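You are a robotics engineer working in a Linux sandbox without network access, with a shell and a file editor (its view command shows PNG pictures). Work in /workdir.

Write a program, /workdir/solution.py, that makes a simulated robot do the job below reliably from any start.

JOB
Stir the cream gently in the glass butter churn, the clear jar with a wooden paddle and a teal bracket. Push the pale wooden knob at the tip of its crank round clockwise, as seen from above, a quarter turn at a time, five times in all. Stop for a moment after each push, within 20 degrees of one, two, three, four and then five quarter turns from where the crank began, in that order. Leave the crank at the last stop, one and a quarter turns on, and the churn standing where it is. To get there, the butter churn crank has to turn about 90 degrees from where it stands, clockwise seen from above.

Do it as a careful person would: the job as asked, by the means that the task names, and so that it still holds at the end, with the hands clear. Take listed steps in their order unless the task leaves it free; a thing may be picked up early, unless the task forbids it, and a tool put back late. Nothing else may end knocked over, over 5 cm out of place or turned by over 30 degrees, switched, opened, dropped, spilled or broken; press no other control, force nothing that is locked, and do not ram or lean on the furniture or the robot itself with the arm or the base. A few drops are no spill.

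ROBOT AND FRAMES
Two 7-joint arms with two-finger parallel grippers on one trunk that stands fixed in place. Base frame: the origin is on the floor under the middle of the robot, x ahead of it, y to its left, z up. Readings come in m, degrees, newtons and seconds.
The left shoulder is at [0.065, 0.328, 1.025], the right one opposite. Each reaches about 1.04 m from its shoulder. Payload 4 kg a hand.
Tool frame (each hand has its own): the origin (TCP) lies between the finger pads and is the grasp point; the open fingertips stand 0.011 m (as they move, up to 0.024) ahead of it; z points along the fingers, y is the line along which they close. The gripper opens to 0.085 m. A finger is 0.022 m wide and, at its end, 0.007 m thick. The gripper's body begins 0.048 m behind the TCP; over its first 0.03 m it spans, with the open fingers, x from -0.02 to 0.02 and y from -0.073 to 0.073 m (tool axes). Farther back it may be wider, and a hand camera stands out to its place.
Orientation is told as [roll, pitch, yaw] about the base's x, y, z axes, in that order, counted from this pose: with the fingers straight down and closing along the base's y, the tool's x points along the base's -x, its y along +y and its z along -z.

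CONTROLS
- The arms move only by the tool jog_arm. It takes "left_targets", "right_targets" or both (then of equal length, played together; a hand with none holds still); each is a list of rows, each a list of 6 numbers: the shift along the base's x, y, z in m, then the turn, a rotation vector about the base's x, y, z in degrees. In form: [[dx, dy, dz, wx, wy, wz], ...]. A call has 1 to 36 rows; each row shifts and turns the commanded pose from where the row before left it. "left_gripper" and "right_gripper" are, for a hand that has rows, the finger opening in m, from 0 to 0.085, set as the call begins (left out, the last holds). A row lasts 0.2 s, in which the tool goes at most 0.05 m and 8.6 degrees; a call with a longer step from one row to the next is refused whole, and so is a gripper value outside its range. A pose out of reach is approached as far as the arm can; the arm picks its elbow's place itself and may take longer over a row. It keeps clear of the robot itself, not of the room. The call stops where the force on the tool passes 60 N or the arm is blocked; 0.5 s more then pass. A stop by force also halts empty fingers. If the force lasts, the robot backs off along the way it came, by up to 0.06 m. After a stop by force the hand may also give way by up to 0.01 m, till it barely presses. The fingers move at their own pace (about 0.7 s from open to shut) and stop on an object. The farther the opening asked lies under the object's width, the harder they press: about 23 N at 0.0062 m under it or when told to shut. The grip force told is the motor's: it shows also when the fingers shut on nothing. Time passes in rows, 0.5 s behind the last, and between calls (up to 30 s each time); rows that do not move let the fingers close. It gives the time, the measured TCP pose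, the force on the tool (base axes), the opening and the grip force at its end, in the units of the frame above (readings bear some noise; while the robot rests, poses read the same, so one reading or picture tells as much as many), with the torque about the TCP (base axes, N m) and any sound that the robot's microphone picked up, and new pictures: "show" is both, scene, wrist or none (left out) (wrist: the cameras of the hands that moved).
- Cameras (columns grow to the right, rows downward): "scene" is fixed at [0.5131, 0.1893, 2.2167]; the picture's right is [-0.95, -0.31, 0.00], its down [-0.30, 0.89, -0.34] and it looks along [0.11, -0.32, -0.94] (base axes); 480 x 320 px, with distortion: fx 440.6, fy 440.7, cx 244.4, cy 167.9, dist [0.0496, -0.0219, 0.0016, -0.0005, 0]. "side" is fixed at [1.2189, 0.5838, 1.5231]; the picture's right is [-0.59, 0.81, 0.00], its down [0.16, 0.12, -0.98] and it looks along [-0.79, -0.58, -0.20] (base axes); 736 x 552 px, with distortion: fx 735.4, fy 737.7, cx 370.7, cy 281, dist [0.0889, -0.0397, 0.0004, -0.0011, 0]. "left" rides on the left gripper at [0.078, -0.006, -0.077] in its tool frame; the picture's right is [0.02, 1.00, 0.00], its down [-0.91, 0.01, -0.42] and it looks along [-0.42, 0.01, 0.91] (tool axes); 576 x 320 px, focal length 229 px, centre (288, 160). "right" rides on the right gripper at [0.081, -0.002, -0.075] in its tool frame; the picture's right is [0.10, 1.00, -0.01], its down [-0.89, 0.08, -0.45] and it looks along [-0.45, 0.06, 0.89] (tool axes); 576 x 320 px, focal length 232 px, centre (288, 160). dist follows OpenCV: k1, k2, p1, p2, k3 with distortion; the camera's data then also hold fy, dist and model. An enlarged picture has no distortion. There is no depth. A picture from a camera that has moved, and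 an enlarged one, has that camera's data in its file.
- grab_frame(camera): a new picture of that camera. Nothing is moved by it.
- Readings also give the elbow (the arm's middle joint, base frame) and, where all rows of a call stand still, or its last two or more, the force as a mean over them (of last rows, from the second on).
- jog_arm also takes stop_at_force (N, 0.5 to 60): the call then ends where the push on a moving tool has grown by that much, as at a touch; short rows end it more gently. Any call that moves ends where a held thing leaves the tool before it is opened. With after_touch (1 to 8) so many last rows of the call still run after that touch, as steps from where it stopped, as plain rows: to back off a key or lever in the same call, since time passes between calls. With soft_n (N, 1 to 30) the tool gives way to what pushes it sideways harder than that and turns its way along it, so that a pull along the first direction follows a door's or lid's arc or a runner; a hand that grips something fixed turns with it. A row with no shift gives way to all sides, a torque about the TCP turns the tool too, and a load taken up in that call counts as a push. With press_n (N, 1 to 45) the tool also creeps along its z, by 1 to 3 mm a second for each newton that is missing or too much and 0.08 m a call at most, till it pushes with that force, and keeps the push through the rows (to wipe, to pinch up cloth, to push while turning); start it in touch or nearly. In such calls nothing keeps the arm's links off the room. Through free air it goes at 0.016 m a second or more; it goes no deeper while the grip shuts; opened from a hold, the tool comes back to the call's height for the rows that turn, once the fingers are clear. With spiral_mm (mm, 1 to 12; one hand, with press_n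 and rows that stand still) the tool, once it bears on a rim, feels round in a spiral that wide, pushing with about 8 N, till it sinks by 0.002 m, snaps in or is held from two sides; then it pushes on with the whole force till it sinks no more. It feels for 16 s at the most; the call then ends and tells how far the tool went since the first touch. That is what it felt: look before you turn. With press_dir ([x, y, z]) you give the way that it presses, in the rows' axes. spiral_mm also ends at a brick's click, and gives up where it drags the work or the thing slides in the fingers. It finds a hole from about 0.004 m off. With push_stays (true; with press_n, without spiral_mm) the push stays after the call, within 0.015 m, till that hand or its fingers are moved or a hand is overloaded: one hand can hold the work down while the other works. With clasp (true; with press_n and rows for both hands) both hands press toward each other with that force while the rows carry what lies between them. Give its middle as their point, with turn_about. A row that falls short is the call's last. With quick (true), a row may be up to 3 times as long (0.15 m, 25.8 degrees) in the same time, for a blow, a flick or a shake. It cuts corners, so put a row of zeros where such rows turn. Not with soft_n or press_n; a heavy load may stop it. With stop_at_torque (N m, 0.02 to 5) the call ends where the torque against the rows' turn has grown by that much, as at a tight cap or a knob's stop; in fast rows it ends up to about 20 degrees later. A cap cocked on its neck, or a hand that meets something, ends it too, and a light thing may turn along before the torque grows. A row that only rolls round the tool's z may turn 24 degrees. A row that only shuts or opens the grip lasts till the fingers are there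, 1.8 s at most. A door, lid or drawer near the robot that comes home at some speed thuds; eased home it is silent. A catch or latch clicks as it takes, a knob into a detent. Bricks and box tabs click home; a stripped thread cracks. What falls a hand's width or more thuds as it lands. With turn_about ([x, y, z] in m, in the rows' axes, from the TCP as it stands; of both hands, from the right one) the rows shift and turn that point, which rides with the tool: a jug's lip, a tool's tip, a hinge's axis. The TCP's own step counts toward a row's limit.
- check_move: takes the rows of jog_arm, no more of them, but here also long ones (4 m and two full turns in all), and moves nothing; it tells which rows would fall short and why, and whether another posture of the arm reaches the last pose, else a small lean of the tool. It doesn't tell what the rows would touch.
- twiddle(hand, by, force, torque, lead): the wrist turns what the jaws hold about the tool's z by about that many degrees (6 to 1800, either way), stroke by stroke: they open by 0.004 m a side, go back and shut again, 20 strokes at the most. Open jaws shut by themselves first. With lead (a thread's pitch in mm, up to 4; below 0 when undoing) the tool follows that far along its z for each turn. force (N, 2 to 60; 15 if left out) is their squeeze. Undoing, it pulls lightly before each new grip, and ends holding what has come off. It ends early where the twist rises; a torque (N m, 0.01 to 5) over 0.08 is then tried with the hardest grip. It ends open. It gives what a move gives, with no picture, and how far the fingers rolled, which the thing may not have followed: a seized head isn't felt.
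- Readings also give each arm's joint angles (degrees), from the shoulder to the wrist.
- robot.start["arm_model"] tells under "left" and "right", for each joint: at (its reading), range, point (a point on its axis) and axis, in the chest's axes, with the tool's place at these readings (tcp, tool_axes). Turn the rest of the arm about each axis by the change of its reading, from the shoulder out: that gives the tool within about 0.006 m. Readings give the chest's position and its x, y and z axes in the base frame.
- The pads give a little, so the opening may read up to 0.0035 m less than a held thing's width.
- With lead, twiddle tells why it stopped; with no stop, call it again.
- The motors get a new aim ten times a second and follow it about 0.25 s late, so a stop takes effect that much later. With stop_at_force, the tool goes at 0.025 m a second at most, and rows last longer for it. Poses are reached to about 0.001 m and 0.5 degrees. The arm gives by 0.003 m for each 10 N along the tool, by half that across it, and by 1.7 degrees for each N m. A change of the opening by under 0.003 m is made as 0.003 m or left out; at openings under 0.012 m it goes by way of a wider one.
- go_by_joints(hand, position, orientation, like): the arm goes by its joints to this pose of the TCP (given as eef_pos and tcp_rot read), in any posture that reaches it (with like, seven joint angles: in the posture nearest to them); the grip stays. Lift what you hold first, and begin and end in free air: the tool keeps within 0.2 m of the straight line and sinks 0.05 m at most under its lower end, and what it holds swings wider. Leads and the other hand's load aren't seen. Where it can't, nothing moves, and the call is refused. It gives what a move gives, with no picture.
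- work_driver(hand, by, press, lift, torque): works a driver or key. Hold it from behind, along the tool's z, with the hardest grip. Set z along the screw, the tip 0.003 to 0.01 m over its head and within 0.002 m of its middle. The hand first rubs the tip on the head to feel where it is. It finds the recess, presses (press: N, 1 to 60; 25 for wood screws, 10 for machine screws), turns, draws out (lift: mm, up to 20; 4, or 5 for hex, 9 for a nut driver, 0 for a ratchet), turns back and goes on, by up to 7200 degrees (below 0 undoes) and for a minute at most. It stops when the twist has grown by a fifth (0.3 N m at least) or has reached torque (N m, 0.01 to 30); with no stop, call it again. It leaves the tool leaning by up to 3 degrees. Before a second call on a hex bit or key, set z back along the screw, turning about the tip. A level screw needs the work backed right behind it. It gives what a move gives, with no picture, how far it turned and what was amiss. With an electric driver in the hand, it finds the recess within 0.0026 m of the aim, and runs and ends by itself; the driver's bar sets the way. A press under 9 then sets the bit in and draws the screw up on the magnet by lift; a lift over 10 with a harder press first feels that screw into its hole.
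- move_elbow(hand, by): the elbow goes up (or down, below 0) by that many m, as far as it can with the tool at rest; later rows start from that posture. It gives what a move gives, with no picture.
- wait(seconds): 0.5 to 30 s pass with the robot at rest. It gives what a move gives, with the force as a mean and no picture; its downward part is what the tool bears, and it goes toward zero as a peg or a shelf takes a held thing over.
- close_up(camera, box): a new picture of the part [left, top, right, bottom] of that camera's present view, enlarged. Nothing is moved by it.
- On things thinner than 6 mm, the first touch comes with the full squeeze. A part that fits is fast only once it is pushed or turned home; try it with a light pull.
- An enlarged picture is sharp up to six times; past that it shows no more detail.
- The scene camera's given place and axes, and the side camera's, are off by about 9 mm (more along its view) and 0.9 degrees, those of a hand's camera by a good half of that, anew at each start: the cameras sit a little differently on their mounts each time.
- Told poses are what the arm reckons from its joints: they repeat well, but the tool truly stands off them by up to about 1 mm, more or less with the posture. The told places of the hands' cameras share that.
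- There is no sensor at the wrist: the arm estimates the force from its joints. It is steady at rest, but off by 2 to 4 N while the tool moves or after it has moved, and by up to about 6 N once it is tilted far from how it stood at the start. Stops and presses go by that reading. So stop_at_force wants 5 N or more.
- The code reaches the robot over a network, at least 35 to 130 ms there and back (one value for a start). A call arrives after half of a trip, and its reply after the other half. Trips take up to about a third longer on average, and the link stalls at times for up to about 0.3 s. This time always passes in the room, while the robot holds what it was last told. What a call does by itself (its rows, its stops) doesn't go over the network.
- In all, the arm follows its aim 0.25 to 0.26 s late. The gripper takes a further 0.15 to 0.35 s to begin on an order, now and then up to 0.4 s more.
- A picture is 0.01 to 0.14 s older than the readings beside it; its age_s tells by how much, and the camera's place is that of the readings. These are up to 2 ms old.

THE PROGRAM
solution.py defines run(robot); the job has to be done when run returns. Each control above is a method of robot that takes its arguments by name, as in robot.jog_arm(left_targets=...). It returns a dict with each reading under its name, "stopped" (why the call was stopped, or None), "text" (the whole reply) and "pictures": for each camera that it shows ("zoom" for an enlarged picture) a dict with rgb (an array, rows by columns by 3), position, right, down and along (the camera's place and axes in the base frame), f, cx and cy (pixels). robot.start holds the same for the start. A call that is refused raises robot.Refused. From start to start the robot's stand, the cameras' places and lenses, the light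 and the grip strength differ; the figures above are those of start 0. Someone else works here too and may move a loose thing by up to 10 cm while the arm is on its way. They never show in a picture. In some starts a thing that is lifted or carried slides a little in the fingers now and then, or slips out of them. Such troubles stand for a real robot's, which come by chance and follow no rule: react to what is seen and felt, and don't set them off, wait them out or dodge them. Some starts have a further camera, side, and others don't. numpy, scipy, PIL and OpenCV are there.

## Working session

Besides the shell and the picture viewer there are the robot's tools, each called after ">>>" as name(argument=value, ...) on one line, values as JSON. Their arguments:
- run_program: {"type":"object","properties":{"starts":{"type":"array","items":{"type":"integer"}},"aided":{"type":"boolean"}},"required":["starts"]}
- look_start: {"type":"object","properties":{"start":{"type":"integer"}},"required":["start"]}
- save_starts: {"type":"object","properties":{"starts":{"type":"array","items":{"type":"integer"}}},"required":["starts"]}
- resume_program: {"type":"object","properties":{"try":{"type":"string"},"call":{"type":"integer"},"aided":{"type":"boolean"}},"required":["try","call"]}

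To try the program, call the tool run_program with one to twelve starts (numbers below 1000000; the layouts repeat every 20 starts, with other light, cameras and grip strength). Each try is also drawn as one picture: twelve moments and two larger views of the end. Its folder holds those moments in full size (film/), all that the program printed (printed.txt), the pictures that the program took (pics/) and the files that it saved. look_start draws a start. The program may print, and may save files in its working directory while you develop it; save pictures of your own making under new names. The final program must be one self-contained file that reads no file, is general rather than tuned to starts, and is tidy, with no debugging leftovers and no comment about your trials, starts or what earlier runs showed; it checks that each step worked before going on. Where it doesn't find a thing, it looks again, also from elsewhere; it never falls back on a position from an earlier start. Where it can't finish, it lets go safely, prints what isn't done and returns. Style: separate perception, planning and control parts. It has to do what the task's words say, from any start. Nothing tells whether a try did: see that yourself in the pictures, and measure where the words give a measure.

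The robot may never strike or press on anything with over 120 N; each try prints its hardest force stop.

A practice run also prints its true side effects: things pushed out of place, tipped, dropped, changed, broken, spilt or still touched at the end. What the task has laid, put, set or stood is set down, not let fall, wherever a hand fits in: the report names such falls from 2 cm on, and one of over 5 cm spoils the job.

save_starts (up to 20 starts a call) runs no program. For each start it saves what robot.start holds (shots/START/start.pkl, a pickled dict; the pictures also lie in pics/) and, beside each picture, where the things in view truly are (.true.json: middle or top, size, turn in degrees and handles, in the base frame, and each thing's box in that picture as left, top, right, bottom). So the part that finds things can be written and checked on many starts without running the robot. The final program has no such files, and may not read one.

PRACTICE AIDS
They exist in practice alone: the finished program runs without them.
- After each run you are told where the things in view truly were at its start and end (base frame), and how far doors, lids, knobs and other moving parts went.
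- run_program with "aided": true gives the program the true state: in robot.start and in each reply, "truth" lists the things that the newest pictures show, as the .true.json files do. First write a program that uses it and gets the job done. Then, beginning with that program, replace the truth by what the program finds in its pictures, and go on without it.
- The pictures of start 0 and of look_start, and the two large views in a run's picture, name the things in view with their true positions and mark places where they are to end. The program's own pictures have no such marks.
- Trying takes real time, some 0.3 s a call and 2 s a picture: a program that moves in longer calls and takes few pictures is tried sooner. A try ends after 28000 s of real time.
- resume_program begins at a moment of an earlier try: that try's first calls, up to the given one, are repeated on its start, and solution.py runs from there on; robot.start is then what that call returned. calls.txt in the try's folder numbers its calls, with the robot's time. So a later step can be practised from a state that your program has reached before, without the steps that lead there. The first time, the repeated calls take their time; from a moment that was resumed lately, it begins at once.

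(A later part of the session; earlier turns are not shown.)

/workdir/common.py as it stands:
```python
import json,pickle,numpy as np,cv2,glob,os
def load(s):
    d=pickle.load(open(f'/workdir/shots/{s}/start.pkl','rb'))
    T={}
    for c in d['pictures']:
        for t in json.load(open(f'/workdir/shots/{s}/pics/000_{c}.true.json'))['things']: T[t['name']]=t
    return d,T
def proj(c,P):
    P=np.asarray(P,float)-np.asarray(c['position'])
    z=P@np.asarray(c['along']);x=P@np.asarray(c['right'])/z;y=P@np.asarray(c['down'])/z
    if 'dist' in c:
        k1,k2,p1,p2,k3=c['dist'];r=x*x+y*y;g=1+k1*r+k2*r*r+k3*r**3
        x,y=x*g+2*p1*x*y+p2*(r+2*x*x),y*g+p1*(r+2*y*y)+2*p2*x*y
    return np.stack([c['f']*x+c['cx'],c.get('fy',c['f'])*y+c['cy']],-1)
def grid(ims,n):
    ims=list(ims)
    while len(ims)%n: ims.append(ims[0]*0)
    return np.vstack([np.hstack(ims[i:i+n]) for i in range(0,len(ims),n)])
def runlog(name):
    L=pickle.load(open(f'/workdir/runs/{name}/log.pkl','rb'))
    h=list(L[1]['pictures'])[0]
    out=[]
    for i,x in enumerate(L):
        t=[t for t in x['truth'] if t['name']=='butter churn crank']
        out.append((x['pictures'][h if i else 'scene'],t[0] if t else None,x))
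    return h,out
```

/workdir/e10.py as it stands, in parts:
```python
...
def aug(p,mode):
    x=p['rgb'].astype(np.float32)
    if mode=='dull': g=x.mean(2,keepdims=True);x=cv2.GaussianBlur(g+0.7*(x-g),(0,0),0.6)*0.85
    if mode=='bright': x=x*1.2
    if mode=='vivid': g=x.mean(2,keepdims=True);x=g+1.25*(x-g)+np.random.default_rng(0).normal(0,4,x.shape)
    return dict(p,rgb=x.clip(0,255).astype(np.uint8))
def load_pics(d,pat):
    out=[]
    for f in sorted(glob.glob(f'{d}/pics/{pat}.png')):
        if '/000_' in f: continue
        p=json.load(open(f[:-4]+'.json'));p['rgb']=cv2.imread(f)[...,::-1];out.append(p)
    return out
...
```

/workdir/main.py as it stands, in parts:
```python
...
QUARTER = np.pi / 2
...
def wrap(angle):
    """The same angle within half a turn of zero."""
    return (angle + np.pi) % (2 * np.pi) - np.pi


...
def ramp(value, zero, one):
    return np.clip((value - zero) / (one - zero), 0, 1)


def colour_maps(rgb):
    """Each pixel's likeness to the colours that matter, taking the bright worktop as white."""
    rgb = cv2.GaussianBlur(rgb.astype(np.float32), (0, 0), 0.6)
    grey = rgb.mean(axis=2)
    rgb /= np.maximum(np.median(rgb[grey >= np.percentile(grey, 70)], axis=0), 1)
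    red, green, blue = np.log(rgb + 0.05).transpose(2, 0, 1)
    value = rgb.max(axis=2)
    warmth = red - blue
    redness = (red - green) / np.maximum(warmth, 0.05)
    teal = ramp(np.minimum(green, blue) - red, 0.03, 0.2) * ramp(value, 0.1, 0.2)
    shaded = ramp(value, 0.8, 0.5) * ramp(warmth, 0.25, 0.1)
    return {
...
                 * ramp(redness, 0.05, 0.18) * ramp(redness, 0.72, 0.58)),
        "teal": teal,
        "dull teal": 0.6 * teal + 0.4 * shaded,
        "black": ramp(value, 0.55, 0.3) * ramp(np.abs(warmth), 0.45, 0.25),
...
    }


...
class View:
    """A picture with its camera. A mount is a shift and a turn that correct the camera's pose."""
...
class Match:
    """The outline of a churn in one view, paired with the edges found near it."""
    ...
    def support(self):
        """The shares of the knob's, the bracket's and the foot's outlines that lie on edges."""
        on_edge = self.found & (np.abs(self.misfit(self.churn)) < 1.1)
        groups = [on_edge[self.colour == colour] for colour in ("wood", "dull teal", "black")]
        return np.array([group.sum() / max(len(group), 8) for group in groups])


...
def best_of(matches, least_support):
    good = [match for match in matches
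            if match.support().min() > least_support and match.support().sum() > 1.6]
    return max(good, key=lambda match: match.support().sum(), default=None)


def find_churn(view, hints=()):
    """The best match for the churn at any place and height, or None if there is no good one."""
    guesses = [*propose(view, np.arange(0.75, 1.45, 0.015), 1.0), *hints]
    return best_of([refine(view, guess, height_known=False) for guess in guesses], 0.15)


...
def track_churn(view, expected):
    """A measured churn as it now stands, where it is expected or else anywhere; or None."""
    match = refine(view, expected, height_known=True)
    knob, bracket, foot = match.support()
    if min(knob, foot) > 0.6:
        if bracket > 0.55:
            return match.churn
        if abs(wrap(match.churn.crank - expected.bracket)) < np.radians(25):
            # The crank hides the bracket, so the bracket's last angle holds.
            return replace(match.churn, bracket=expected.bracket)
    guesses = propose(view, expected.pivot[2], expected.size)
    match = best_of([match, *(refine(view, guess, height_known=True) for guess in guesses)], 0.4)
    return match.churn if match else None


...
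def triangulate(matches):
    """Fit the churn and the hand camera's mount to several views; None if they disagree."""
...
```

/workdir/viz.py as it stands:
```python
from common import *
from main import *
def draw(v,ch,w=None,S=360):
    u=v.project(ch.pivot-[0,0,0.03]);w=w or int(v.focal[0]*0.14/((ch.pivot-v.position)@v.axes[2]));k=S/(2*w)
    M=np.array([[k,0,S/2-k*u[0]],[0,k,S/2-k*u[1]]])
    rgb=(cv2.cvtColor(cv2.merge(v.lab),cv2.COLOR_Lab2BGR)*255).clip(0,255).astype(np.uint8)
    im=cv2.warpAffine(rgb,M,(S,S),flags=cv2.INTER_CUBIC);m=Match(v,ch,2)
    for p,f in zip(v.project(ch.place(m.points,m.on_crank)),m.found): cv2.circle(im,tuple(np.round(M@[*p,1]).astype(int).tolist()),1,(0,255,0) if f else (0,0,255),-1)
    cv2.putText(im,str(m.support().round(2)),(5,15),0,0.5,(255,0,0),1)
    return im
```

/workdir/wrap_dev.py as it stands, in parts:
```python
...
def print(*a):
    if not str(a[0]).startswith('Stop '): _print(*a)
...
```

```bash
cd /workdir && cat > e11.py <<'EOF'
from viz import *
from e10 import aug,load_pics
ims=[]
for d in sorted(glob.glob('runs/00[89]_*')+glob.glob('runs/011_*')):
    p=(load_pics(d,'00[6-9]_right') or load_pics(d,'00[6-9]_left'))[0];v=View(aug(p,'bright'));m=find_churn(v)
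    if not m or m.support().min()<=0.4:
        m0=find_churn(View(p));print(d,m and (m.support().round(2),((m.churn.knob-m0.churn.knob)*1e3).round()))
        ims.append(draw(v,(m or m0).churn,S=220))
cv2.imwrite('pics/a.png',grid(ims,6))
EOF
python e11.py
```

```text
runs/008_start1 (array([0.39, 0.77, 1.  ]), array([ -0., -89.,  -9.]))
runs/008_start26 (array([0.29, 0.92, 0.93]), array([-10., -10.,  -5.]))
runs/008_start9 (array([0.23, 0.92, 1.  ]), array([-22., -13.,   0.]))
runs/011_start4206 (array([0.15, 0.91, 0.95]), array([-20., -18.,  -1.]))
runs/011_start5309 (array([0.21, 0.82, 1.  ]), array([-19., -12.,  -4.]))
runs/011_start9719 (array([0.3 , 0.82, 0.98]), array([-4., -8., -1.]))
```

View /workdir/pics/a.png

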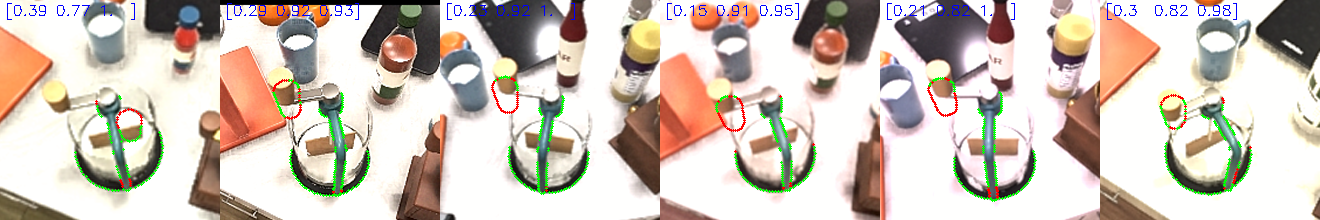

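```bash
cd /workdir && python - <<'EOF'
s=open('main.py').read()
def rep(a,b):
    global s
    assert s.count(a)==1,(s.count(a),a)
    s=s.replace(a,b)
rep('''    grey = rgb.mean(axis=2)
''','''    grey = rgb.mean(axis=2)
    overexposed = ramp(rgb[..., 0], 232, 248)
''')
rep('''    teal = ramp(np.minimum''','''    yellow = ramp(redness, 0.18, 0.05) * (1 - overexposed)
    teal = ramp(np.minimum''')
rep('* ramp(redness, 0.05, 0.18) * ramp(redness, 0.72, 0.58)),','* ramp(redness, 0.72, 0.58) * (1 - yellow)),')
rep('for guess in guesses], 0.15)','for guess in guesses], 0.3)')
rep('match.support().sum() > 1.6]','match.support().sum() > 1.8]')
open('main.py','w').write(s)
EOF
OMP_NUM_THREADS=1 OPENBLAS_NUM_THREADS=1 timeout 570 python e10.py main; sed -n '/^def colour_maps/,/^def sample/p' main.py
```

```text
plain main {'scene ok': 40} min [0.66 0.67 0.79] p5 [0.85 0.78 0.98] err 2.5
dull main {'scene ok': 40} min [0.62 0.65 0.79] p5 [0.8  0.73 1.  ] err 4.3
bright main {'first fail': 1, 'scene ok': 40} min [0.64 0.58 0.79] p5 [0.85 0.76 0.97] err 3.8
vivid main {'scene ok': 40} min [0.6  0.68 0.74] p5 [0.81 0.81 0.97] err 4.4
def colour_maps(rgb):
    """Each pixel's likeness to the colours that matter, taking the bright worktop as white."""
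    rgb = cv2.GaussianBlur(rgb.astype(np.float32), (0, 0), 0.6)
    grey = rgb.mean(axis=2)
    overexposed = ramp(rgb[..., 0], 232, 248)
    rgb /= np.maximum(np.median(rgb[grey >= np.percentile(grey, 70)], axis=0), 1)
    red, green, blue = np.log(rgb + 0.05).transpose(2, 0, 1)
    value = rgb.max(axis=2)
    warmth = red - blue
    redness = (red - green) / np.maximum(warmth, 0.05)
    yellow = ramp(redness, 0.18, 0.05) * (1 - overexposed)
    teal = ramp(np.minimum(green, blue) - red, 0.03, 0.2) * ramp(value, 0.1, 0.2)
    shaded = ramp(value, 0.8, 0.5) * ramp(warmth, 0.25, 0.1)
    return {
        "wood": (ramp(warmth, 0.07, 0.24) * ramp(red - green, 0.48, 0.33) * ramp(value, 0.22, 0.4)
                 * ramp(redness, 0.72, 0.58) * (1 - yellow)),
        "teal": teal,
        "dull teal": 0.6 * teal + 0.4 * shaded,
        "black": ramp(value, 0.55, 0.3) * ramp(np.abs(warmth), 0.45, 0.25),
        "orange": ramp(red - green, 0.3, 0.46) * ramp(value, 0.6, 0.8),
    }


def sample(image, pixels):
```

```bash
cd /workdir && cp main.py solution.py && python -c "import solution" && awk 'length>100' solution.py | wc -l
```

```text
0
```

>>> run_program(starts=[20040,31062,42085,53107,64128,75149,86170,97191,108214,119236,130257,141284])

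```text
start 20040: the program ran to its end; ended at 134 s after 77 calls; force stops 0; side effects: none; picture: runs/012_start20040/film.png
truly, at the start (base frame, m): butter churn crank middle [0.746, -0.057, 1.12], turned to 0.0 degrees (shut 0.0, open 360.0); spice mill crank middle [0.704, -0.239, 1.165], turned to 0.0 degrees (shut 0.0, open 360.0); spice mill middle [0.729, -0.286, 1.057], turned 117.0 degrees; bottle of cider vinegar middle [0.65, 0.097, 1.093], turned -94.0 degrees; citrus press middle [0.735, 0.234, 1.101], turned 57.0 degrees; salad spinner crank middle [0.745, 0.467, 1.15], turned to 0.0 degrees (shut 0.0, open 360.0); spice mill drawer middle [0.748, -0.276, 1.005], slid to 0.0 (shut 0.0, open 0.075); salad spinner middle [0.743, 0.555, 1.049], turned 91.0 degrees; nutcracker lever middle [0.688, -0.614, 1.221], turned to -95.0 degrees (shut -95.0, open 8.0); citrus press lever middle [0.72, 0.244, 1.391], turned to -70.0 degrees (shut -70.0, open 8.0)
truly, at the end (base frame, m): butter churn crank middle [0.745, -0.088, 1.12], turned to -450.2 degrees (shut 0.0, open 360.0); spice mill crank middle [0.704, -0.239, 1.165], turned to 0.0 degrees (shut 0.0, open 360.0); bottle of cider vinegar middle [0.65, 0.097, 1.093], turned -94.0 degrees; citrus press middle [0.735, 0.234, 1.101], turned 57.0 degrees; butter churn middle [0.729, -0.07, 1.074], turned 42.0 degrees; salad spinner crank middle [0.745, 0.467, 1.15], turned to 0.0 degrees (shut 0.0, open 360.0); spice mill middle [0.729, -0.286, 1.057], turned 117.0 degrees; citrus press lever middle [0.72, 0.244, 1.391], turned to -70.0 degrees (shut -70.0, open 8.0); salad spinner middle [0.743, 0.555, 1.049], turned 91.0 degrees; spice mill drawer middle [0.748,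 -0.276, 1.005], slid to 0.0 (shut 0.0, open 0.075)
truly, parts that move: butter churn crank turns from 0 (shut) to 360 (open) degrees: 0 at the start, -450.2 to 0 on the way, -450.2 at the end; spice mill crank turns from 0 (shut) to 360 (open) degrees: 0 at the start, 0 to 0 on the way, 0 at the end; salad spinner crank turns from 0 (shut) to 360 (open) degrees: 0 at the start, 0 to 0 on the way, 0 at the end; spice mill drawer slides from 0 (shut) to 75 (open) mm: 0 at the start, 0 to 0 on the way, 0 at the end; nutcracker lever turns from -95 (shut) to 8 (open) degrees: -95 at the start, -95 to -95 on the way, -95 at the end; citrus press lever turns from -70 (shut) to 8 (open) degrees: -70 at the start, -70 to -70 on the way, -70 at the end
Stop 1 of 5: 90 degrees clockwise.
Stop 2 of 5: 181 degrees clockwise.
Stop 3 of 5: 269 degrees clockwise.
Stop 4 of 5: 360 degrees clockwise.
Stop 5 of 5: 450 degrees clockwise.

start 31062: the program ran to its end; ended at 136 s after 77 calls; force stops 0; side effects: none; picture: runs/012_start31062/film.png
truly, at the start (base frame, m): butter churn crank middle [0.702, 0.008, 1.096], turned to -0.0 degrees (shut 0.0, open 360.0); citrus press middle [0.677, 0.321, 1.077], turned 107.0 degrees; salad spinner crank middle [0.693, 0.512, 1.125], turned to 0.0 degrees (shut 0.0, open 360.0); citrus press lever middle [0.66, 0.316, 1.359], turned to -70.0 degrees (shut -70.0, open 8.0); spice mill middle [0.734, -0.295, 1.035], turned 48.0 degrees; nutcracker lever middle [0.692, -0.541, 1.194], turned to -95.0 degrees (shut -95.0, open 8.0); salad spinner middle [0.686, 0.597, 1.027], turned 94.0 degrees; spice mill crank middle [0.768, -0.257, 1.14], turned to 0.0 degrees (shut 0.0, open 360.0); salad spinner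 basket middle [0.684, 0.623, 1.011], turned to 0.0 degrees (shut 0.0, open 360.0)
truly, at the end (base frame, m): butter churn crank middle [0.715, -0.019, 1.096], turned to -449.0 degrees (shut 0.0, open 360.0); citrus press middle [0.677, 0.321, 1.077], turned 107.0 degrees; spice mill crank middle [0.768, -0.257, 1.14], turned to 0.0 degrees (shut 0.0, open 360.0); salad spinner crank middle [0.693, 0.512, 1.125], turned to 0.0 degrees (shut 0.0, open 360.0); citrus press lever middle [0.66, 0.316, 1.359], turned to -70.0 degrees (shut -70.0, open 8.0); butter churn middle [0.693, -0.011, 1.052], turned 70.0 degrees; salad spinner middle [0.686, 0.597, 1.027], turned 94.0 degrees; spice mill middle [0.734, -0.295, 1.035], turned 48.0 degrees; salad spinner basket middle [0.684, 0.623, 1.011], turned to 0.0 degrees (shut 0.0, open 360.0)
truly, parts that move: butter churn crank turns from 0 (shut) to 360 (open) degrees: -0 at the start, -449 to -0 on the way, -449 at the end; salad spinner crank turns from 0 (shut) to 360 (open) degrees: 0 at the start, 0 to 0 on the way, 0 at the end; citrus press lever turns from -70 (shut) to 8 (open) degrees: -70 at the start, -70 to -70 on the way, -70 at the end; nutcracker lever turns from -95 (shut) to 8 (open) degrees: -95 at the start, -95 to -95 on the way, -95 at the end; spice mill crank turns from 0 (shut) to 360 (open) degrees: 0 at the start, 0 to 0 on the way, 0 at the end; salad spinner basket turns from 0 (shut) to 360 (open) degrees: 0 at the start, 0 to 0 on the way, 0 at the end; kitchen scale tare button slides from 0 (shut) to 2 (open) mm: -0 at the start, -0 to -0 on the way, -0 at the end
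Stop 1 of 5: 90 degrees clockwise.
Stop 2 of 5: 179 degrees clockwise.
Stop 3 of 5: 269 degrees clockwise.
Stop 4 of 5: 358 degrees clockwise.
Stop 5 of 5: 449 degrees clockwise.

start 42085: the program ran to its end; ended at 131 s after 77 calls; force stops 0; side effects: none; picture: runs/012_start42085/film.png
truly, at the start (base frame, m): butter churn crank middle [0.621, -0.028, 1.008], turned to 0.0 degrees (shut 0.0, open 360.0); spice mill crank middle [0.63, -0.285, 1.049], turned to 0.0 degrees (shut 0.0, open 360.0); bottle of maple syrup middle [0.548, -0.183, 0.97], turned 179.0 degrees; nutcracker lever middle [0.593, -0.54, 1.099], turned to -95.0 degrees (shut -95.0, open 8.0); salad spinner crank middle [0.646, 0.432, 1.036], turned to 0.0 degrees (shut 0.0, open 360.0); spice mill middle [0.614, -0.33, 0.952], turned 71.0 degrees; citrus press lever middle [0.629, 0.188, 1.252], turned to -70.0 degrees (shut -70.0, open 8.0); spice mill drawer middle [0.633, -0.336, 0.905], slid to 0.0 (shut 0.0, open 0.067); citrus press middle [0.644, 0.178, 0.991], turned 56.0 degrees; bottle of ginger ale middle [0.668, -0.212, 0.991], turned -125.0 degrees; salad spinner middle [0.644, 0.511, 0.945], turned 91.0 degrees; salad spinner basket middle [0.644, 0.535, 0.93], turned to 0.0 degrees (shut 0.0, open 360.0); butter churn middle [0.629, -0.046, 0.968], turned 120.0 degrees; lid middle [0.769, -0.248, 0.943], turned 144.0 degrees
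truly, at the end (base frame, m): butter churn crank middle [0.648, -0.035, 1.008], turned to -449.6 degrees (shut 0.0, open 360.0); spice mill crank middle [0.63, -0.285, 1.049], turned to 0.0 degrees (shut 0.0, open 360.0); salad spinner crank middle [0.646, 0.432, 1.036], turned to 0.0 degrees (shut 0.0, open 360.0); bottle of maple syrup middle [0.548, -0.183, 0.97], turned 179.0 degrees; citrus press lever middle [0.629, 0.188, 1.252], turned to -70.0 degrees (shut -70.0, open 8.0); bottle of ginger ale middle [0.668, -0.212, 0.991], turned -125.0 degrees; citrus press middle [0.644, 0.178, 0.991], turned 56.0 degrees; salad spinner middle [0.644, 0.511, 0.945], turned 91.0 degrees; butter churn middle [0.629, -0.046, 0.968], turned 120.0 degrees; salad spinner basket middle [0.644, 0.535, 0.93], turned to 0.0 degrees (shut 0.0, open 360.0); spice mill middle [0.614, -0.33, 0.952], turned 71.0 degrees; lid middle [0.769, -0.248, 0.943], turned 144.0 degrees; spice mill drawer middle [0.633, -0.336, 0.905], slid to 0.0 (shut 0.0, open 0.067)
truly, parts that move: butter churn crank turns from 0 (shut) to 360 (open) degrees: 0 at the start, -449.6 to 0 on the way, -449.6 at the end; spice mill crank turns from 0 (shut) to 360 (open) degrees: 0 at the start, 0 to 0 on the way, 0 at the end; nutcracker lever turns from -95 (shut) to 8 (open) degrees: -95 at the start, -95 to -95 on the way, -95 at the end; salad spinner crank turns from 0 (shut) to 360 (open) degrees: 0 at the start, 0 to 0 on the way, 0 at the end; citrus press lever turns from -70 (shut) to 8 (open) degrees: -70 at the start, -70 to -70 on the way, -70 at the end; spice mill drawer slides from 0 (shut) to 67 (open) mm: 0 at the start, 0 to 0 on the way, 0 at the end; salad spinner basket turns from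 0 (shut) to 360 (open) degrees: 0 at the start, 0 to 0 on the way, 0 at the end; kitchen scale tare button slides from 0 (shut) to 2 (open) mm: -0 at the start, -0 to -0 on the way, -0 at the end
Stop 1 of 5: 89 degrees clockwise.
Stop 2 of 5: 181 degrees clockwise.
Stop 3 of 5: 270 degrees clockwise.
Stop 4 of 5: 359 degrees clockwise.
Stop 5 of 5: 449 degrees clockwise.

start 53107: the program ran to its end; ended at 134 s after 77 calls; force stops 0; side effects: none; picture: runs/012_start53107/film.png
truly, at the start (base frame, m): butter churn crank middle [0.689, -0.033, 1.12], turned to 0.0 degrees (shut 0.0, open 360.0); citrus press middle [0.655, 0.286, 1.101], turned 84.0 degrees; spice mill crank middle [0.696, -0.291, 1.166], turned to 0.0 degrees (shut 0.0, open 360.0); can of green beans middle [0.6, 0.117, 1.034], turned 179.0 degrees; salad spinner crank middle [0.681, 0.482, 1.151], turned to -0.0 degrees (shut 0.0, open 360.0); salad spinner middle [0.674, 0.57, 1.05], turned 94.0 degrees; citrus press lever middle [0.637, 0.288, 1.393], turned to -70.0 degrees (shut -70.0, open 8.0); spice mill middle [0.739, -0.323, 1.058], turned 143.0 degrees; spice mill drawer middle [0.752, -0.305, 1.005], slid to 0.0 (shut 0.0, open 0.075); salad spinner basket middle [0.672, 0.597, 1.033], turned to -0.0 degrees (shut 0.0, open 360.0); nutcracker lever middle [0.675, -0.605, 1.222], turned to -95.0 degrees (shut -95.0, open 8.0); butter churn middle [0.673, -0.049, 1.075], turned 52.0 degrees; bottle of ginger ale middle [0.748, 0.105, 1.101], turned -178.0 degrees
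truly, at the end (base frame, m): butter churn crank middle [0.692, -0.064, 1.12], turned to -451.0 degrees (shut 0.0, open 360.0); citrus press middle [0.655, 0.286, 1.101], turned 84.0 degrees; spice mill crank middle [0.696, -0.291, 1.166], turned to 0.0 degrees (shut 0.0, open 360.0); can of green beans middle [0.6, 0.117, 1.034], turned 179.0 degrees; salad spinner crank middle [0.681, 0.482, 1.151], turned to -0.0 degrees (shut 0.0, open 360.0); salad spinner middle [0.674, 0.57, 1.05], turned 94.0 degrees; butter churn middle [0.673, -0.049, 1.075], turned 52.0 degrees; citrus press lever middle [0.637, 0.288, 1.393], turned to -70.0 degrees (shut -70.0, open 8.0); salad spinner basket middle [0.672, 0.597, 1.033], turned to -0.0 degrees (shut 0.0, open 360.0); bottle of ginger ale middle [0.748, 0.105, 1.101], turned -178.0 degrees; spice mill middle [0.739, -0.323, 1.058], turned 143.0 degrees
truly, parts that move: butter churn crank turns from 0 (shut) to 360 (open) degrees: 0 at the start, -451 to 0 on the way, -451 at the end; spice mill crank turns from 0 (shut) to 360 (open) degrees: 0 at the start, 0 to 0 on the way, 0 at the end; salad spinner crank turns from 0 (shut) to 360 (open) degrees: -0 at the start, -0 to -0 on the way, -0 at the end; citrus press lever turns from -70 (shut) to 8 (open) degrees: -70 at the start, -70 to -70 on the way, -70 at the end; spice mill drawer slides from 0 (shut) to 75 (open) mm: 0 at the start, 0 to 0 on the way, 0 at the end; salad spinner basket turns from 0 (shut) to 360 (open) degrees: -0 at the start, -0 to -0 on the way, -0 at the end; nutcracker lever turns from -95 (shut) to 8 (open) degrees: -95 at the start, -95 to -95 on the way, -95 at the end
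Stop 1 of 5: 91 degrees clockwise.
Stop 2 of 5: 179 degrees clockwise.
Stop 3 of 5: 269 degrees clockwise.
Stop 4 of 5: 360 degrees clockwise.
Stop 5 of 5: 451 degrees clockwise.

start 64128: the program ran to its end; ended at 136 s after 77 calls; force stops 0; side effects: none; picture: runs/012_start64128/film.png
truly, at the start (base frame, m): butter churn crank middle [0.704, -0.02, 1.082], turned to 0.0 degrees (shut 0.0, open 360.0); bottle of soy sauce middle [0.606, -0.242, 1.04], turned 27.0 degrees; citrus press middle [0.672, 0.219, 1.063], turned 82.0 degrees; spice mill crank middle [0.725, -0.272, 1.126], turned to 0.0 degrees (shut 0.0, open 360.0); salad spinner crank middle [0.702, 0.481, 1.111], turned to 0.0 degrees (shut 0.0, open 360.0); citrus press lever middle [0.654, 0.222, 1.346], turned to -70.0 degrees (shut -70.0, open 8.0); nutcracker lever middle [0.66, -0.573, 1.18], turned to -95.0 degrees (shut -95.0, open 8.0); salad spinner middle [0.699, 0.566, 1.013], turned 92.0 degrees; spice mill middle [0.751, -0.317, 1.021], turned 120.0 degrees; spice mill drawer middle [0.77, -0.306, 0.97], slid to 0.0 (shut 0.0, open 0.073); salad spinner basket middle [0.698, 0.592, 0.997], turned to 0.0 degrees (shut 0.0, open 360.0)
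truly, at the end (base frame, m): butter churn crank middle [0.709, -0.05, 1.082], turned to -449.9 degrees (shut 0.0, open 360.0); spice mill crank middle [0.725, -0.272, 1.126], turned to 0.0 degrees (shut 0.0, open 360.0); citrus press middle [0.672, 0.219, 1.063], turned 82.0 degrees; citrus press lever middle [0.654, 0.222, 1.346], turned to -70.0 degrees (shut -70.0, open 8.0); bottle of soy sauce middle [0.606, -0.242, 1.04], turned 27.0 degrees; salad spinner crank middle [0.702, 0.481, 1.111], turned to 0.0 degrees (shut 0.0, open 360.0); butter churn middle [0.69, -0.036, 1.038], turned 53.0 degrees; salad spinner middle [0.699, 0.566, 1.013], turned 92.0 degrees; salad spinner basket middle [0.698, 0.592, 0.997], turned to 0.0 degrees (shut 0.0, open 360.0); spice mill middle [0.751, -0.317, 1.021], turned 120.0 degrees
truly, parts that move: butter churn crank turns from 0 (shut) to 360 (open) degrees: 0 at the start, -449.9 to 0 on the way, -449.9 at the end; spice mill crank turns from 0 (shut) to 360 (open) degrees: 0 at the start, 0 to 0 on the way, 0 at the end; salad spinner crank turns from 0 (shut) to 360 (open) degrees: 0 at the start, 0 to 0 on the way, 0 at the end; citrus press lever turns from -70 (shut) to 8 (open) degrees: -70 at the start, -70 to -70 on the way, -70 at the end; nutcracker lever turns from -95 (shut) to 8 (open) degrees: -95 at the start, -95 to -95 on the way, -95 at the end; spice mill drawer slides from 0 (shut) to 73 (open) mm: 0 at the start, 0 to 0 on the way, 0 at the end; salad spinner basket turns from 0 (shut) to 360 (open) degrees: 0 at the start, 0 to 0 on the way, 0 at the end; kitchen scale tare button slides from 0 (shut) to 2 (open) mm: -0 at the start, -0 to -0 on the way, -0 at the end
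Stop 1 of 5: 90 degrees clockwise.
Stop 2 of 5: 181 degrees clockwise.
Stop 3 of 5: 270 degrees clockwise.
Stop 4 of 5: 359 degrees clockwise.
Stop 5 of 5: 450 degrees clockwise.

start 75149: the program ran to its end; ended at 131 s after 77 calls; force stops 0; side effects: none; picture: runs/012_start75149/film.png
truly, at the start (base frame, m): butter churn crank middle [0.597, 0.358, 1.128], turned to 0.0 degrees (shut 0.0, open 360.0); butter churn middle [0.602, 0.336, 1.083], turned 110.0 degrees; citrus press middle [0.436, 0.587, 1.109], turned 120.0 degrees; spice mill crank middle [0.671, 0.177, 1.173], turned to 0.0 degrees (shut 0.0, open 360.0); cream jug middle [0.662, 0.556, 1.035], turned -151.0 degrees; citrus press lever middle [0.42, 0.578, 1.4], turned to -70.0 degrees (shut -70.0, open 8.0); spice mill middle [0.72, 0.155, 1.066], turned 155.0 degrees; spice mill drawer middle [0.729, 0.175, 1.013], slid to 0.0 (shut 0.0, open 0.075); vinegar bottle middle [0.785, 0.388, 1.096], turned 172.0 degrees
truly, at the end (base frame, m): butter churn crank middle [0.625, 0.344, 1.128], turned to -450.4 degrees (shut 0.0, open 360.0); spice mill crank middle [0.671, 0.177, 1.173], turned to 0.0 degrees (shut 0.0, open 360.0); citrus press lever middle [0.42, 0.578, 1.4], turned to -70.0 degrees (shut -70.0, open 8.0); butter churn middle [0.602, 0.336, 1.083], turned 110.0 degrees; spice mill middle [0.72, 0.155, 1.066], turned 155.0 degrees
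truly, parts that move: butter churn crank turns from 0 (shut) to 360 (open) degrees: 0 at the start, -450.4 to 0 on the way, -450.4 at the end; spice mill crank turns from 0 (shut) to 360 (open) degrees: 0 at the start, 0 to 0 on the way, 0 at the end; citrus press lever turns from -70 (shut) to 8 (open) degrees: -70 at the start, -70 to -70 on the way, -70 at the end; spice mill drawer slides from 0 (shut) to 75 (open) mm: 0 at the start, 0 to 0 on the way, 0 at the end; kitchen scale tare button slides from 0 (shut) to 2 (open) mm: -0 at the start, -0 to -0 on the way, -0 at the end
Stop 1 of 5: 90 degrees clockwise.
Stop 2 of 5: 180 degrees clockwise.
Stop 3 of 5: 262 degrees clockwise.
Stop 4 of 5: 366 degrees clockwise.
Stop 5 of 5: 451 degrees clockwise.

start 86170: the program ran to its end; ended at 132 s after 77 calls; force stops 0; side effects: none; picture: runs/012_start86170/film.png
truly, at the start (base frame, m): butter churn crank middle [0.715, 0.023, 1.107], turned to 0.0 degrees (shut 0.0, open 360.0); bottle of hot sauce middle [0.631, -0.194, 1.043], turned -106.0 degrees; spice mill crank middle [0.68, -0.256, 1.152], turned to 0.0 degrees (shut 0.0, open 360.0); citrus press middle [0.71, 0.282, 1.088], turned 49.0 degrees; spice mill middle [0.722, -0.288, 1.045], turned 143.0 degrees; spice mill drawer middle [0.736, -0.271, 0.993], slid to 0.0 (shut 0.0, open 0.074); salad spinner middle [0.675, 0.62, 1.037], turned 97.0 degrees; citrus press lever middle [0.696, 0.295, 1.377], turned to -70.0 degrees (shut -70.0, open 8.0); nutcracker lever middle [0.732, -0.543, 1.207], turned to -95.0 degrees (shut -95.0, open 8.0); salad spinner basket middle [0.672, 0.646, 1.02], turned to 0.0 degrees (shut 0.0, open 360.0)
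truly, at the end (base frame, m): butter churn crank middle [0.723, -0.007, 1.107], turned to -450.1 degrees (shut 0.0, open 360.0); spice mill crank middle [0.68, -0.256, 1.152], turned to 0.0 degrees (shut 0.0, open 360.0); citrus press middle [0.71, 0.282, 1.088], turned 49.0 degrees; bottle of hot sauce middle [0.631, -0.194, 1.043], turned -106.0 degrees; salad spinner crank middle [0.685, 0.534, 1.137], turned to 0.0 degrees (shut 0.0, open 360.0); butter churn middle [0.702, 0.005, 1.062], turned 60.0 degrees; citrus press lever middle [0.696, 0.295, 1.377], turned to -70.0 degrees (shut -70.0, open 8.0); salad spinner middle [0.675, 0.62, 1.037], turned 97.0 degrees; spice mill middle [0.722, -0.288, 1.045], turned 143.0 degrees; salad spinner basket middle [0.672, 0.646, 1.02], turned to 0.0 degrees (shut 0.0, open 360.0); spice mill drawer middle [0.736, -0.271, 0.993], slid to 0.0 (shut 0.0, open 0.074)
truly, parts that move: butter churn crank turns from 0 (shut) to 360 (open) degrees: 0 at the start, -450.1 to 0 on the way, -450.1 at the end; spice mill crank turns from 0 (shut) to 360 (open) degrees: 0 at the start, 0 to 0 on the way, 0 at the end; spice mill drawer slides from 0 (shut) to 74 (open) mm: 0 at the start, 0 to 0 on the way, 0 at the end; citrus press lever turns from -70 (shut) to 8 (open) degrees: -70 at the start, -70 to -70 on the way, -70 at the end; nutcracker lever turns from -95 (shut) to 8 (open) degrees: -95 at the start, -95 to -95 on the way, -95 at the end; salad spinner basket turns from 0 (shut) to 360 (open) degrees: 0 at the start, 0 to 0 on the way, 0 at the end; salad spinner crank turns from 0 (shut) to 360 (open) degrees: 0 at the start, 0 to 0 on the way, 0 at the end
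Stop 1 of 5: 90 degrees clockwise.
Stop 2 of 5: 180 degrees clockwise.
Stop 3 of 5: 270 degrees clockwise.
Stop 4 of 5: 362 degrees clockwise.
Stop 5 of 5: 450 degrees clockwise.

start 97191: the program ran to its end; ended at 131 s after 77 calls; force stops 0; side effects: none; picture: runs/012_start97191/film.png
truly, at the start (base frame, m): butter churn crank middle [0.724, -0.012, 1.028], turned to 0.0 degrees (shut 0.0, open 360.0); spice mill crank middle [0.636, -0.238, 1.069], turned to 0.0 degrees (shut 0.0, open 360.0); nutcracker lever middle [0.63, -0.509, 1.12], turned to -95.0 degrees (shut -95.0, open 8.0); spice mill middle [0.668, -0.274, 0.971], turned 131.0 degrees; spice mill drawer middle [0.683, -0.261, 0.923], slid to 0.0 (shut 0.0, open 0.068); citrus press lever middle [0.704, 0.21, 1.275], turned to -70.0 degrees (shut -70.0, open 8.0); citrus press middle [0.72, 0.215, 1.01], turned 108.0 degrees; salad spinner crank middle [0.754, 0.469, 1.055], turned to 0.0 degrees (shut 0.0, open 360.0)
truly, at the end (base frame, m): butter churn crank middle [0.717, -0.039, 1.028], turned to -449.3 degrees (shut 0.0, open 360.0); spice mill crank middle [0.636, -0.238, 1.069], turned to 0.0 degrees (shut 0.0, open 360.0); citrus press lever middle [0.704, 0.21, 1.275], turned to -70.0 degrees (shut -70.0, open 8.0); butter churn middle [0.706, -0.02, 0.987], turned 30.0 degrees; spice mill middle [0.668, -0.274, 0.971], turned 131.0 degrees; citrus press middle [0.72, 0.215, 1.01], turned 108.0 degrees; can of diced tomatoes middle [0.786, -0.197, 0.95], turned 7.0 degrees; spice mill drawer middle [0.683, -0.261, 0.923], slid to 0.0 (shut 0.0, open 0.068); salad spinner crank middle [0.754, 0.469, 1.055], turned to 0.0 degrees (shut 0.0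, open 360.0); bottle of hot sauce middle [0.854, 0.004, 0.969], turned -23.0 degrees
truly, parts that move: butter churn crank turns from 0 (shut) to 360 (open) degrees: 0 at the start, -449.3 to 0 on the way, -449.3 at the end; spice mill crank turns from 0 (shut) to 360 (open) degrees: 0 at the start, 0 to 0 on the way, 0 at the end; nutcracker lever turns from -95 (shut) to 8 (open) degrees: -95 at the start, -95 to -95 on the way, -95 at the end; spice mill drawer slides from 0 (shut) to 68 (open) mm: 0 at the start, 0 to 0 on the way, 0 at the end; citrus press lever turns from -70 (shut) to 8 (open) degrees: -70 at the start, -70 to -70 on the way, -70 at the end; salad spinner crank turns from 0 (shut) to 360 (open) degrees: 0 at the start, 0 to 0 on the way, 0 at the end; kitchen scale tare button slides from 0 (shut) to 2 (open) mm: -0 at the start, -0 to -0 on the way, -0 at the end
Stop 1 of 5: 89 degrees clockwise.
Stop 2 of 5: 182 degrees clockwise.
Stop 3 of 5: 270 degrees clockwise.
Stop 4 of 5: 360 degrees clockwise.
Stop 5 of 5: 449 degrees clockwise.

start 108214: the program ran to its end; ended at 129 s after 77 calls; force stops 0; side effects: none; picture: runs/012_start108214/film.png
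truly, at the start (base frame, m): butter churn crank middle [0.709, -0.008, 1.111], turned to 0.0 degrees (shut 0.0, open 360.0); spice mill crank middle [0.688, -0.305, 1.156], turned to 0.0 degrees (shut 0.0, open 360.0); citrus press middle [0.705, 0.275, 1.093], turned 104.0 degrees; spice mill middle [0.707, -0.353, 1.05], turned 111.0 degrees; salad spinner crank middle [0.689, 0.485, 1.142], turned to 0.0 degrees (shut 0.0, open 360.0); spice mill drawer middle [0.727, -0.346, 0.998], slid to 0.0 (shut 0.0, open 0.074); salad spinner middle [0.684, 0.571, 1.042], turned 94.0 degrees; nutcracker lever middle [0.676, -0.583, 1.211], turned to -95.0 degrees (shut -95.0, open 8.0); citrus press lever middle [0.687, 0.27, 1.379], turned to -70.0 degrees (shut -70.0, open 8.0); salad spinner basket middle [0.682, 0.597, 1.026], turned to 0.0 degrees (shut 0.0, open 360.0)
truly, at the end (base frame, m): butter churn crank middle [0.708, -0.038, 1.111], turned to -449.2 degrees (shut 0.0, open 360.0); spice mill crank middle [0.688, -0.305, 1.156], turned to 0.0 degrees (shut 0.0, open 360.0); citrus press middle [0.705, 0.275, 1.093], turned 104.0 degrees; salad spinner crank middle [0.689, 0.485, 1.142], turned to 0.0 degrees (shut 0.0, open 360.0); butter churn middle [0.692, -0.021, 1.067], turned 42.0 degrees; salad spinner middle [0.684, 0.571, 1.042], turned 94.0 degrees; citrus press lever middle [0.687, 0.27, 1.379], turned to -70.0 degrees (shut -70.0, open 8.0); salad spinner basket middle [0.682, 0.597, 1.026], turned to 0.0 degrees (shut 0.0, open 360.0); bottle of white vinegar middle [0.851, -0.222, 1.106], turned 102.0 degrees
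truly, parts that move: butter churn crank turns from 0 (shut) to 360 (open) degrees: 0 at the start, -449.2 to 0 on the way, -449.2 at the end; spice mill crank turns from 0 (shut) to 360 (open) degrees: 0 at the start, 0 to 0 on the way, 0 at the end; salad spinner crank turns from 0 (shut) to 360 (open) degrees: 0 at the start, 0 to 0 on the way, 0 at the end; spice mill drawer slides from 0 (shut) to 74 (open) mm: 0 at the start, 0 to 0 on the way, 0 at the end; nutcracker lever turns from -95 (shut) to 8 (open) degrees: -95 at the start, -95 to -95 on the way, -95 at the end; citrus press lever turns from -70 (shut) to 8 (open) degrees: -70 at the start, -70 to -70 on the way, -70 at the end; salad spinner basket turns from 0 (shut) to 360 (open) degrees: 0 at the start, 0 to 0 on the way, 0 at the end
Stop 1 of 5: 90 degrees clockwise.
Stop 2 of 5: 179 degrees clockwise.
Stop 3 of 5: 268 degrees clockwise.
Stop 4 of 5: 360 degrees clockwise.
Stop 5 of 5: 450 degrees clockwise.

start 119236: the program ran to its end; ended at 130 s after 77 calls; force stops 0; side effects: none; picture: runs/012_start119236/film.png
truly, at the start (base frame, m): butter churn crank middle [0.616, -0.019, 1.008], turned to -0.0 degrees (shut 0.0, open 360.0); nutcracker lever middle [0.554, -0.539, 1.099], turned to -95.0 degrees (shut -95.0, open 8.0); spice mill crank middle [0.633, -0.301, 1.049], turned to 0.0 degrees (shut 0.0, open 360.0); citrus press lever middle [0.585, 0.206, 1.252], turned to -70.0 degrees (shut -70.0, open 8.0); salad spinner crank middle [0.634, 0.432, 1.035], turned to 0.0 degrees (shut 0.0, open 360.0); spice mill middle [0.592, -0.325, 0.952], turned 31.0 degrees; citrus press middle [0.602, 0.202, 0.991], turned 77.0 degrees; spice mill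 drawer middle [0.602, -0.342, 0.905], slid to 0.0 (shut 0.0, open 0.067); salad spinner middle [0.634, 0.511, 0.945], turned 90.0 degrees; salad spinner basket middle [0.634, 0.535, 0.93], turned to 0.0 degrees (shut 0.0, open 360.0); butter churn middle [0.6, -0.031, 0.967], turned 42.0 degrees; nutcracker middle [0.687, -0.539, 0.908], turned 90.0 degrees
truly, at the end (base frame, m): butter churn crank middle [0.615, -0.047, 1.008], turned to -450.4 degrees (shut 0.0, open 360.0); citrus press lever middle [0.585, 0.206, 1.252], turned to -70.0 degrees (shut -70.0, open 8.0); salad spinner crank middle [0.634, 0.432, 1.035], turned to 0.0 degrees (shut 0.0, open 360.0); citrus press middle [0.602, 0.202, 0.991], turned 77.0 degrees; spice mill crank middle [0.633, -0.301, 1.049], turned to 0.0 degrees (shut 0.0, open 360.0); salad spinner middle [0.634, 0.511, 0.945], turned 90.0 degrees; butter churn middle [0.6, -0.031, 0.967], turned 42.0 degrees; salad spinner basket middle [0.634, 0.535, 0.93], turned to 0.0 degrees (shut 0.0, open 360.0); spice mill middle [0.592, -0.325, 0.952], turned 31.0 degrees; spice mill drawer middle [0.602, -0.342, 0.905], slid to 0.0 (shut 0.0, open 0.067)
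truly, parts that move: butter churn crank turns from 0 (shut) to 360 (open) degrees: -0 at the start, -450.4 to -0 on the way, -450.4 at the end; nutcracker lever turns from -95 (shut) to 8 (open) degrees: -95 at the start, -95 to -95 on the way, -95 at the end; spice mill crank turns from 0 (shut) to 360 (open) degrees: 0 at the start, 0 to 0 on the way, 0 at the end; citrus press lever turns from -70 (shut) to 8 (open) degrees: -70 at the start, -70 to -70 on the way, -70 at the end; salad spinner crank turns from 0 (shut) to 360 (open) degrees: 0 at the start, 0 to 0 on the way, 0 at the end; spice mill drawer slides from 0 (shut) to 67 (open) mm: 0 at the start, 0 to 0 on the way, 0 at the end; salad spinner basket turns from 0 (shut) to 360 (open) degrees: 0 at the start, 0 to 0 on the way, 0 at the end
Stop 1 of 5: 91 degrees clockwise.
Stop 2 of 5: 179 degrees clockwise.
Stop 3 of 5: 268 degrees clockwise.
Stop 4 of 5: 360 degrees clockwise.
Stop 5 of 5: 450 degrees clockwise.

start 130257: the program ran to its end; ended at 130 s after 77 calls; force stops 0; side effects: none; picture: runs/012_start130257/film.png
truly, at the start (base frame, m): butter churn crank middle [0.672, -0.016, 1.125], turned to 0.0 degrees (shut 0.0, open 360.0); citrus press middle [0.694, 0.25, 1.106], turned 131.0 degrees; spice mill middle [0.699, -0.329, 1.062], turned 39.0 degrees; salad spinner crank middle [0.689, 0.509, 1.156], turned to 0.0 degrees (shut 0.0, open 360.0); spice mill crank middle [0.74, -0.295, 1.171], turned to 0.0 degrees (shut 0.0, open 360.0); nutcracker lever middle [0.647, -0.586, 1.227], turned to -95.0 degrees (shut -95.0, open 8.0); salad spinner middle [0.685, 0.598, 1.054], turned 92.0 degrees; citrus press lever middle [0.68, 0.238, 1.399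], turned to -70.0 degrees (shut -70.0, open 8.0); butter churn middle [0.673, -0.038, 1.079], turned 98.0 degrees; salad spinner basket middle [0.684, 0.625, 1.037], turned to 0.0 degrees (shut 0.0, open 360.0)
truly, at the end (base frame, m): butter churn crank middle [0.697, -0.034, 1.125], turned to -449.4 degrees (shut 0.0, open 360.0); citrus press middle [0.694, 0.25, 1.106], turned 131.0 degrees; lid middle [0.826, -0.214, 1.225], turned -36.0 degrees; spice mill crank middle [0.74, -0.295, 1.171], turned to 0.0 degrees (shut 0.0, open 360.0); salad spinner crank middle [0.689, 0.509, 1.156], turned to 0.0 degrees (shut 0.0, open 360.0); citrus press lever middle [0.68, 0.238, 1.399], turned to -70.0 degrees (shut -70.0, open 8.0); butter churn middle [0.673, -0.038, 1.079], turned 98.0 degrees; salad spinner middle [0.685, 0.598, 1.054], turned 92.0 degrees; soda bottle middle [0.826, -0.214, 1.105], turned -36.0 degrees; salad spinner basket middle [0.684, 0.625, 1.037], turned to 0.0 degrees (shut 0.0, open 360.0); spice mill middle [0.699, -0.329, 1.062], turned 39.0 degrees
truly, parts that move: butter churn crank turns from 0 (shut) to 360 (open) degrees: 0 at the start, -449.4 to 0 on the way, -449.4 at the end; salad spinner crank turns from 0 (shut) to 360 (open) degrees: 0 at the start, 0 to 0 on the way, 0 at the end; spice mill crank turns from 0 (shut) to 360 (open) degrees: 0 at the start, 0 to 0 on the way, 0 at the end; nutcracker lever turns from -95 (shut) to 8 (open) degrees: -95 at the start, -95 to -95 on the way, -95 at the end; citrus press lever turns from -70 (shut) to 8 (open) degrees: -70 at the start, -70 to -70 on the way, -70 at the end; salad spinner basket turns from 0 (shut) to 360 (open) degrees: 0 at the start, 0 to 0 on the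 way, 0 at the end
Stop 1 of 5: 89 degrees clockwise.
Stop 2 of 5: 179 degrees clockwise.
Stop 3 of 5: 270 degrees clockwise.
Stop 4 of 5: 360 degrees clockwise.
Stop 5 of 5: 449 degrees clockwise.

start 141284: the program ran to its end; ended at 132 s after 77 calls; force stops 0; side effects: none; picture: runs/012_start141284/film.png
truly, at the start (base frame, m): butter churn crank middle [0.63, -0.03, 0.977], turned to 0.0 degrees (shut 0.0, open 360.0); bottle of rinse aid middle [0.548, -0.239, 0.935], turned -128.0 degrees; salad spinner crank middle [0.623, 0.427, 1.004], turned to -0.0 degrees (shut 0.0, open 360.0); nutcracker lever middle [0.605, -0.521, 1.066], turned to -95.0 degrees (shut -95.0, open 8.0); citrus press lever middle [0.636, 0.186, 1.215], turned to -70.0 degrees (shut -70.0, open 8.0); spice mill crank middle [0.704, -0.275, 1.017], turned to 0.0 degrees (shut 0.0, open 360.0); salad spinner middle [0.619, 0.504, 0.916], turned 93.0 degrees; spice mill middle [0.673, -0.31, 0.923], turned 48.0 degrees; citrus press middle [0.648, 0.197, 0.961], turned 133.0 degrees; salad spinner basket middle [0.617, 0.528, 0.901], turned to -0.0 degrees (shut 0.0, open 360.0); spice mill drawer middle [0.687, -0.323, 0.877], slid to 0.0 (shut 0.0, open 0.065); butter churn middle [0.62, -0.046, 0.938], turned 63.0 degrees
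truly, at the end (base frame, m): butter churn crank middle [0.639, -0.056, 0.977], turned to -449.3 degrees (shut 0.0, open 360.0); salad spinner crank middle [0.623, 0.427, 1.004], turned to -0.0 degrees (shut 0.0, open 360.0); citrus press lever middle [0.636, 0.186, 1.215], turned to -70.0 degrees (shut -70.0, open 8.0); bottle of rinse aid middle [0.548, -0.239, 0.935], turned -128.0 degrees; spice mill crank middle [0.704, -0.275, 1.017], turned to 0.0 degrees (shut 0.0, open 360.0); salad spinner middle [0.619, 0.504, 0.916], turned 93.0 degrees; butter churn middle [0.62, -0.046, 0.938], turned 63.0 degrees; citrus press middle [0.648, 0.197, 0.961], turned 133.0 degrees; salad spinner basket middle [0.617, 0.528, 0.901], turned to -0.0 degrees (shut 0.0, open 360.0); spice mill middle [0.673, -0.31, 0.923], turned 48.0 degrees
truly, parts that move: butter churn crank turns from 0 (shut) to 360 (open) degrees: 0 at the start, -449.3 to 0 on the way, -449.3 at the end; salad spinner crank turns from 0 (shut) to 360 (open) degrees: -0 at the start, -0 to -0 on the way, -0 at the end; nutcracker lever turns from -95 (shut) to 8 (open) degrees: -95 at the start, -95 to -95 on the way, -95 at the end; citrus press lever turns from -70 (shut) to 8 (open) degrees: -70 at the start, -70 to -70 on the way, -70 at the end; spice mill crank turns from 0 (shut) to 360 (open) degrees: 0 at the start, 0 to 0 on the way, 0 at the end; salad spinner basket turns from 0 (shut) to 360 (open) degrees: -0 at the start, -0 to -0 on the way, -0 at the end; spice mill drawer slides from 0 (shut) to 65 (open) mm: 0 at the start, 0 to 0 on the way, 0 at the end; kitchen scale tare button slides from 0 (shut) to 2 (open) mm: -0 at the start, -0 to -0 on the way, -0 at the end
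Stop 1 of 5: 90 degrees clockwise.
Stop 2 of 5: 180 degrees clockwise.
Stop 3 of 5: 268 degrees clockwise.
Stop 4 of 5: 359 degrees clockwise.
Stop 5 of 5: 449 degrees clockwise.
```

```bash
cd /workdir && cat > e12.py <<'EOF'
from viz import *
from e10 import load_pics
P=load_pics('runs/012_start75149','*_left');r=find_churn(View(P[0])).churn
ch,mount=triangulate([find_churn(View(p),[r]) for p in P[1:8]]);ims=[];c=ch
for k in range(5):
    v=View(P[9+2*k],mount);c=track_churn(v,replace(c,crank=ch.crank-(k+1)*QUARTER))
    print(k+1,Match(v,c).support().round(2),'crank off %.1f bracket off %.1f'%tuple(np.degrees([wrap(ch.crank-c.crank-(k+1)*QUARTER),wrap(c.bracket-ch.bracket)])))
    if k in(1,2,3): ims.append(draw(v,c,S=300))
cv2.imwrite('pics/a.png',grid(ims,3))
EOF
python e12.py
```

```text
1 [0.62 0.87 1.  ] crank off 0.5 bracket off -0.0
2 [0.83 0.92 1.  ] crank off 0.3 bracket off -0.3
3 [0.99 0.73 1.  ] crank off -0.7 bracket off -6.4
4 [0.97 0.92 1.  ] crank off 6.3 bracket off 0.0
5 [0.68 0.88 1.  ] crank off 0.8 bracket off -0.0
```

View /workdir/pics/a.png

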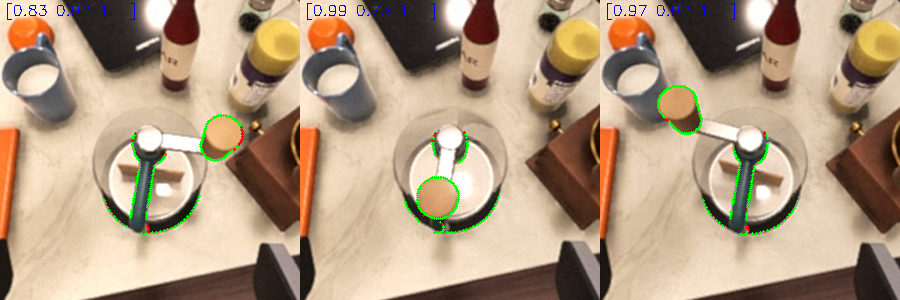

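```bash
cd /workdir && python - <<'EOF'
s=open('main.py').read()
a='''        if bracket > 0.55:
            return match.churn
'''
b='''            return replace(match.churn, bracket=expected.bracket)
'''
assert s.count(a)==1 and s.count(b)==1
open('main.py','w').write(s.replace(a,'').replace(b,b+a))
EOF
python e12.py | sed -n 3p; cp main.py solution.py; sed -n '/^def track_churn/,/^def knob_still/p' solution.py
```

```text
3 [0.99 0.78 1.  ] crank off -0.7 bracket off -0.3
def track_churn(view, expected):
    """A measured churn as it now stands, where it is expected or else anywhere; or None."""
    match = refine(view, expected, height_known=True)
    knob, bracket, foot = match.support()
    if min(knob, foot) > 0.6:
        if abs(wrap(match.churn.crank - expected.bracket)) < np.radians(25):
            # The crank hides the bracket, so the bracket's last angle holds.
            return replace(match.churn, bracket=expected.bracket)
        if bracket > 0.55:
            return match.churn
    guesses = propose(view, expected.pivot[2], expected.size)
    match = best_of([match, *(refine(view, guess, height_known=True) for guess in guesses)], 0.4)
    return match.churn if match else None


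def knob_still_there(view, churn):
```

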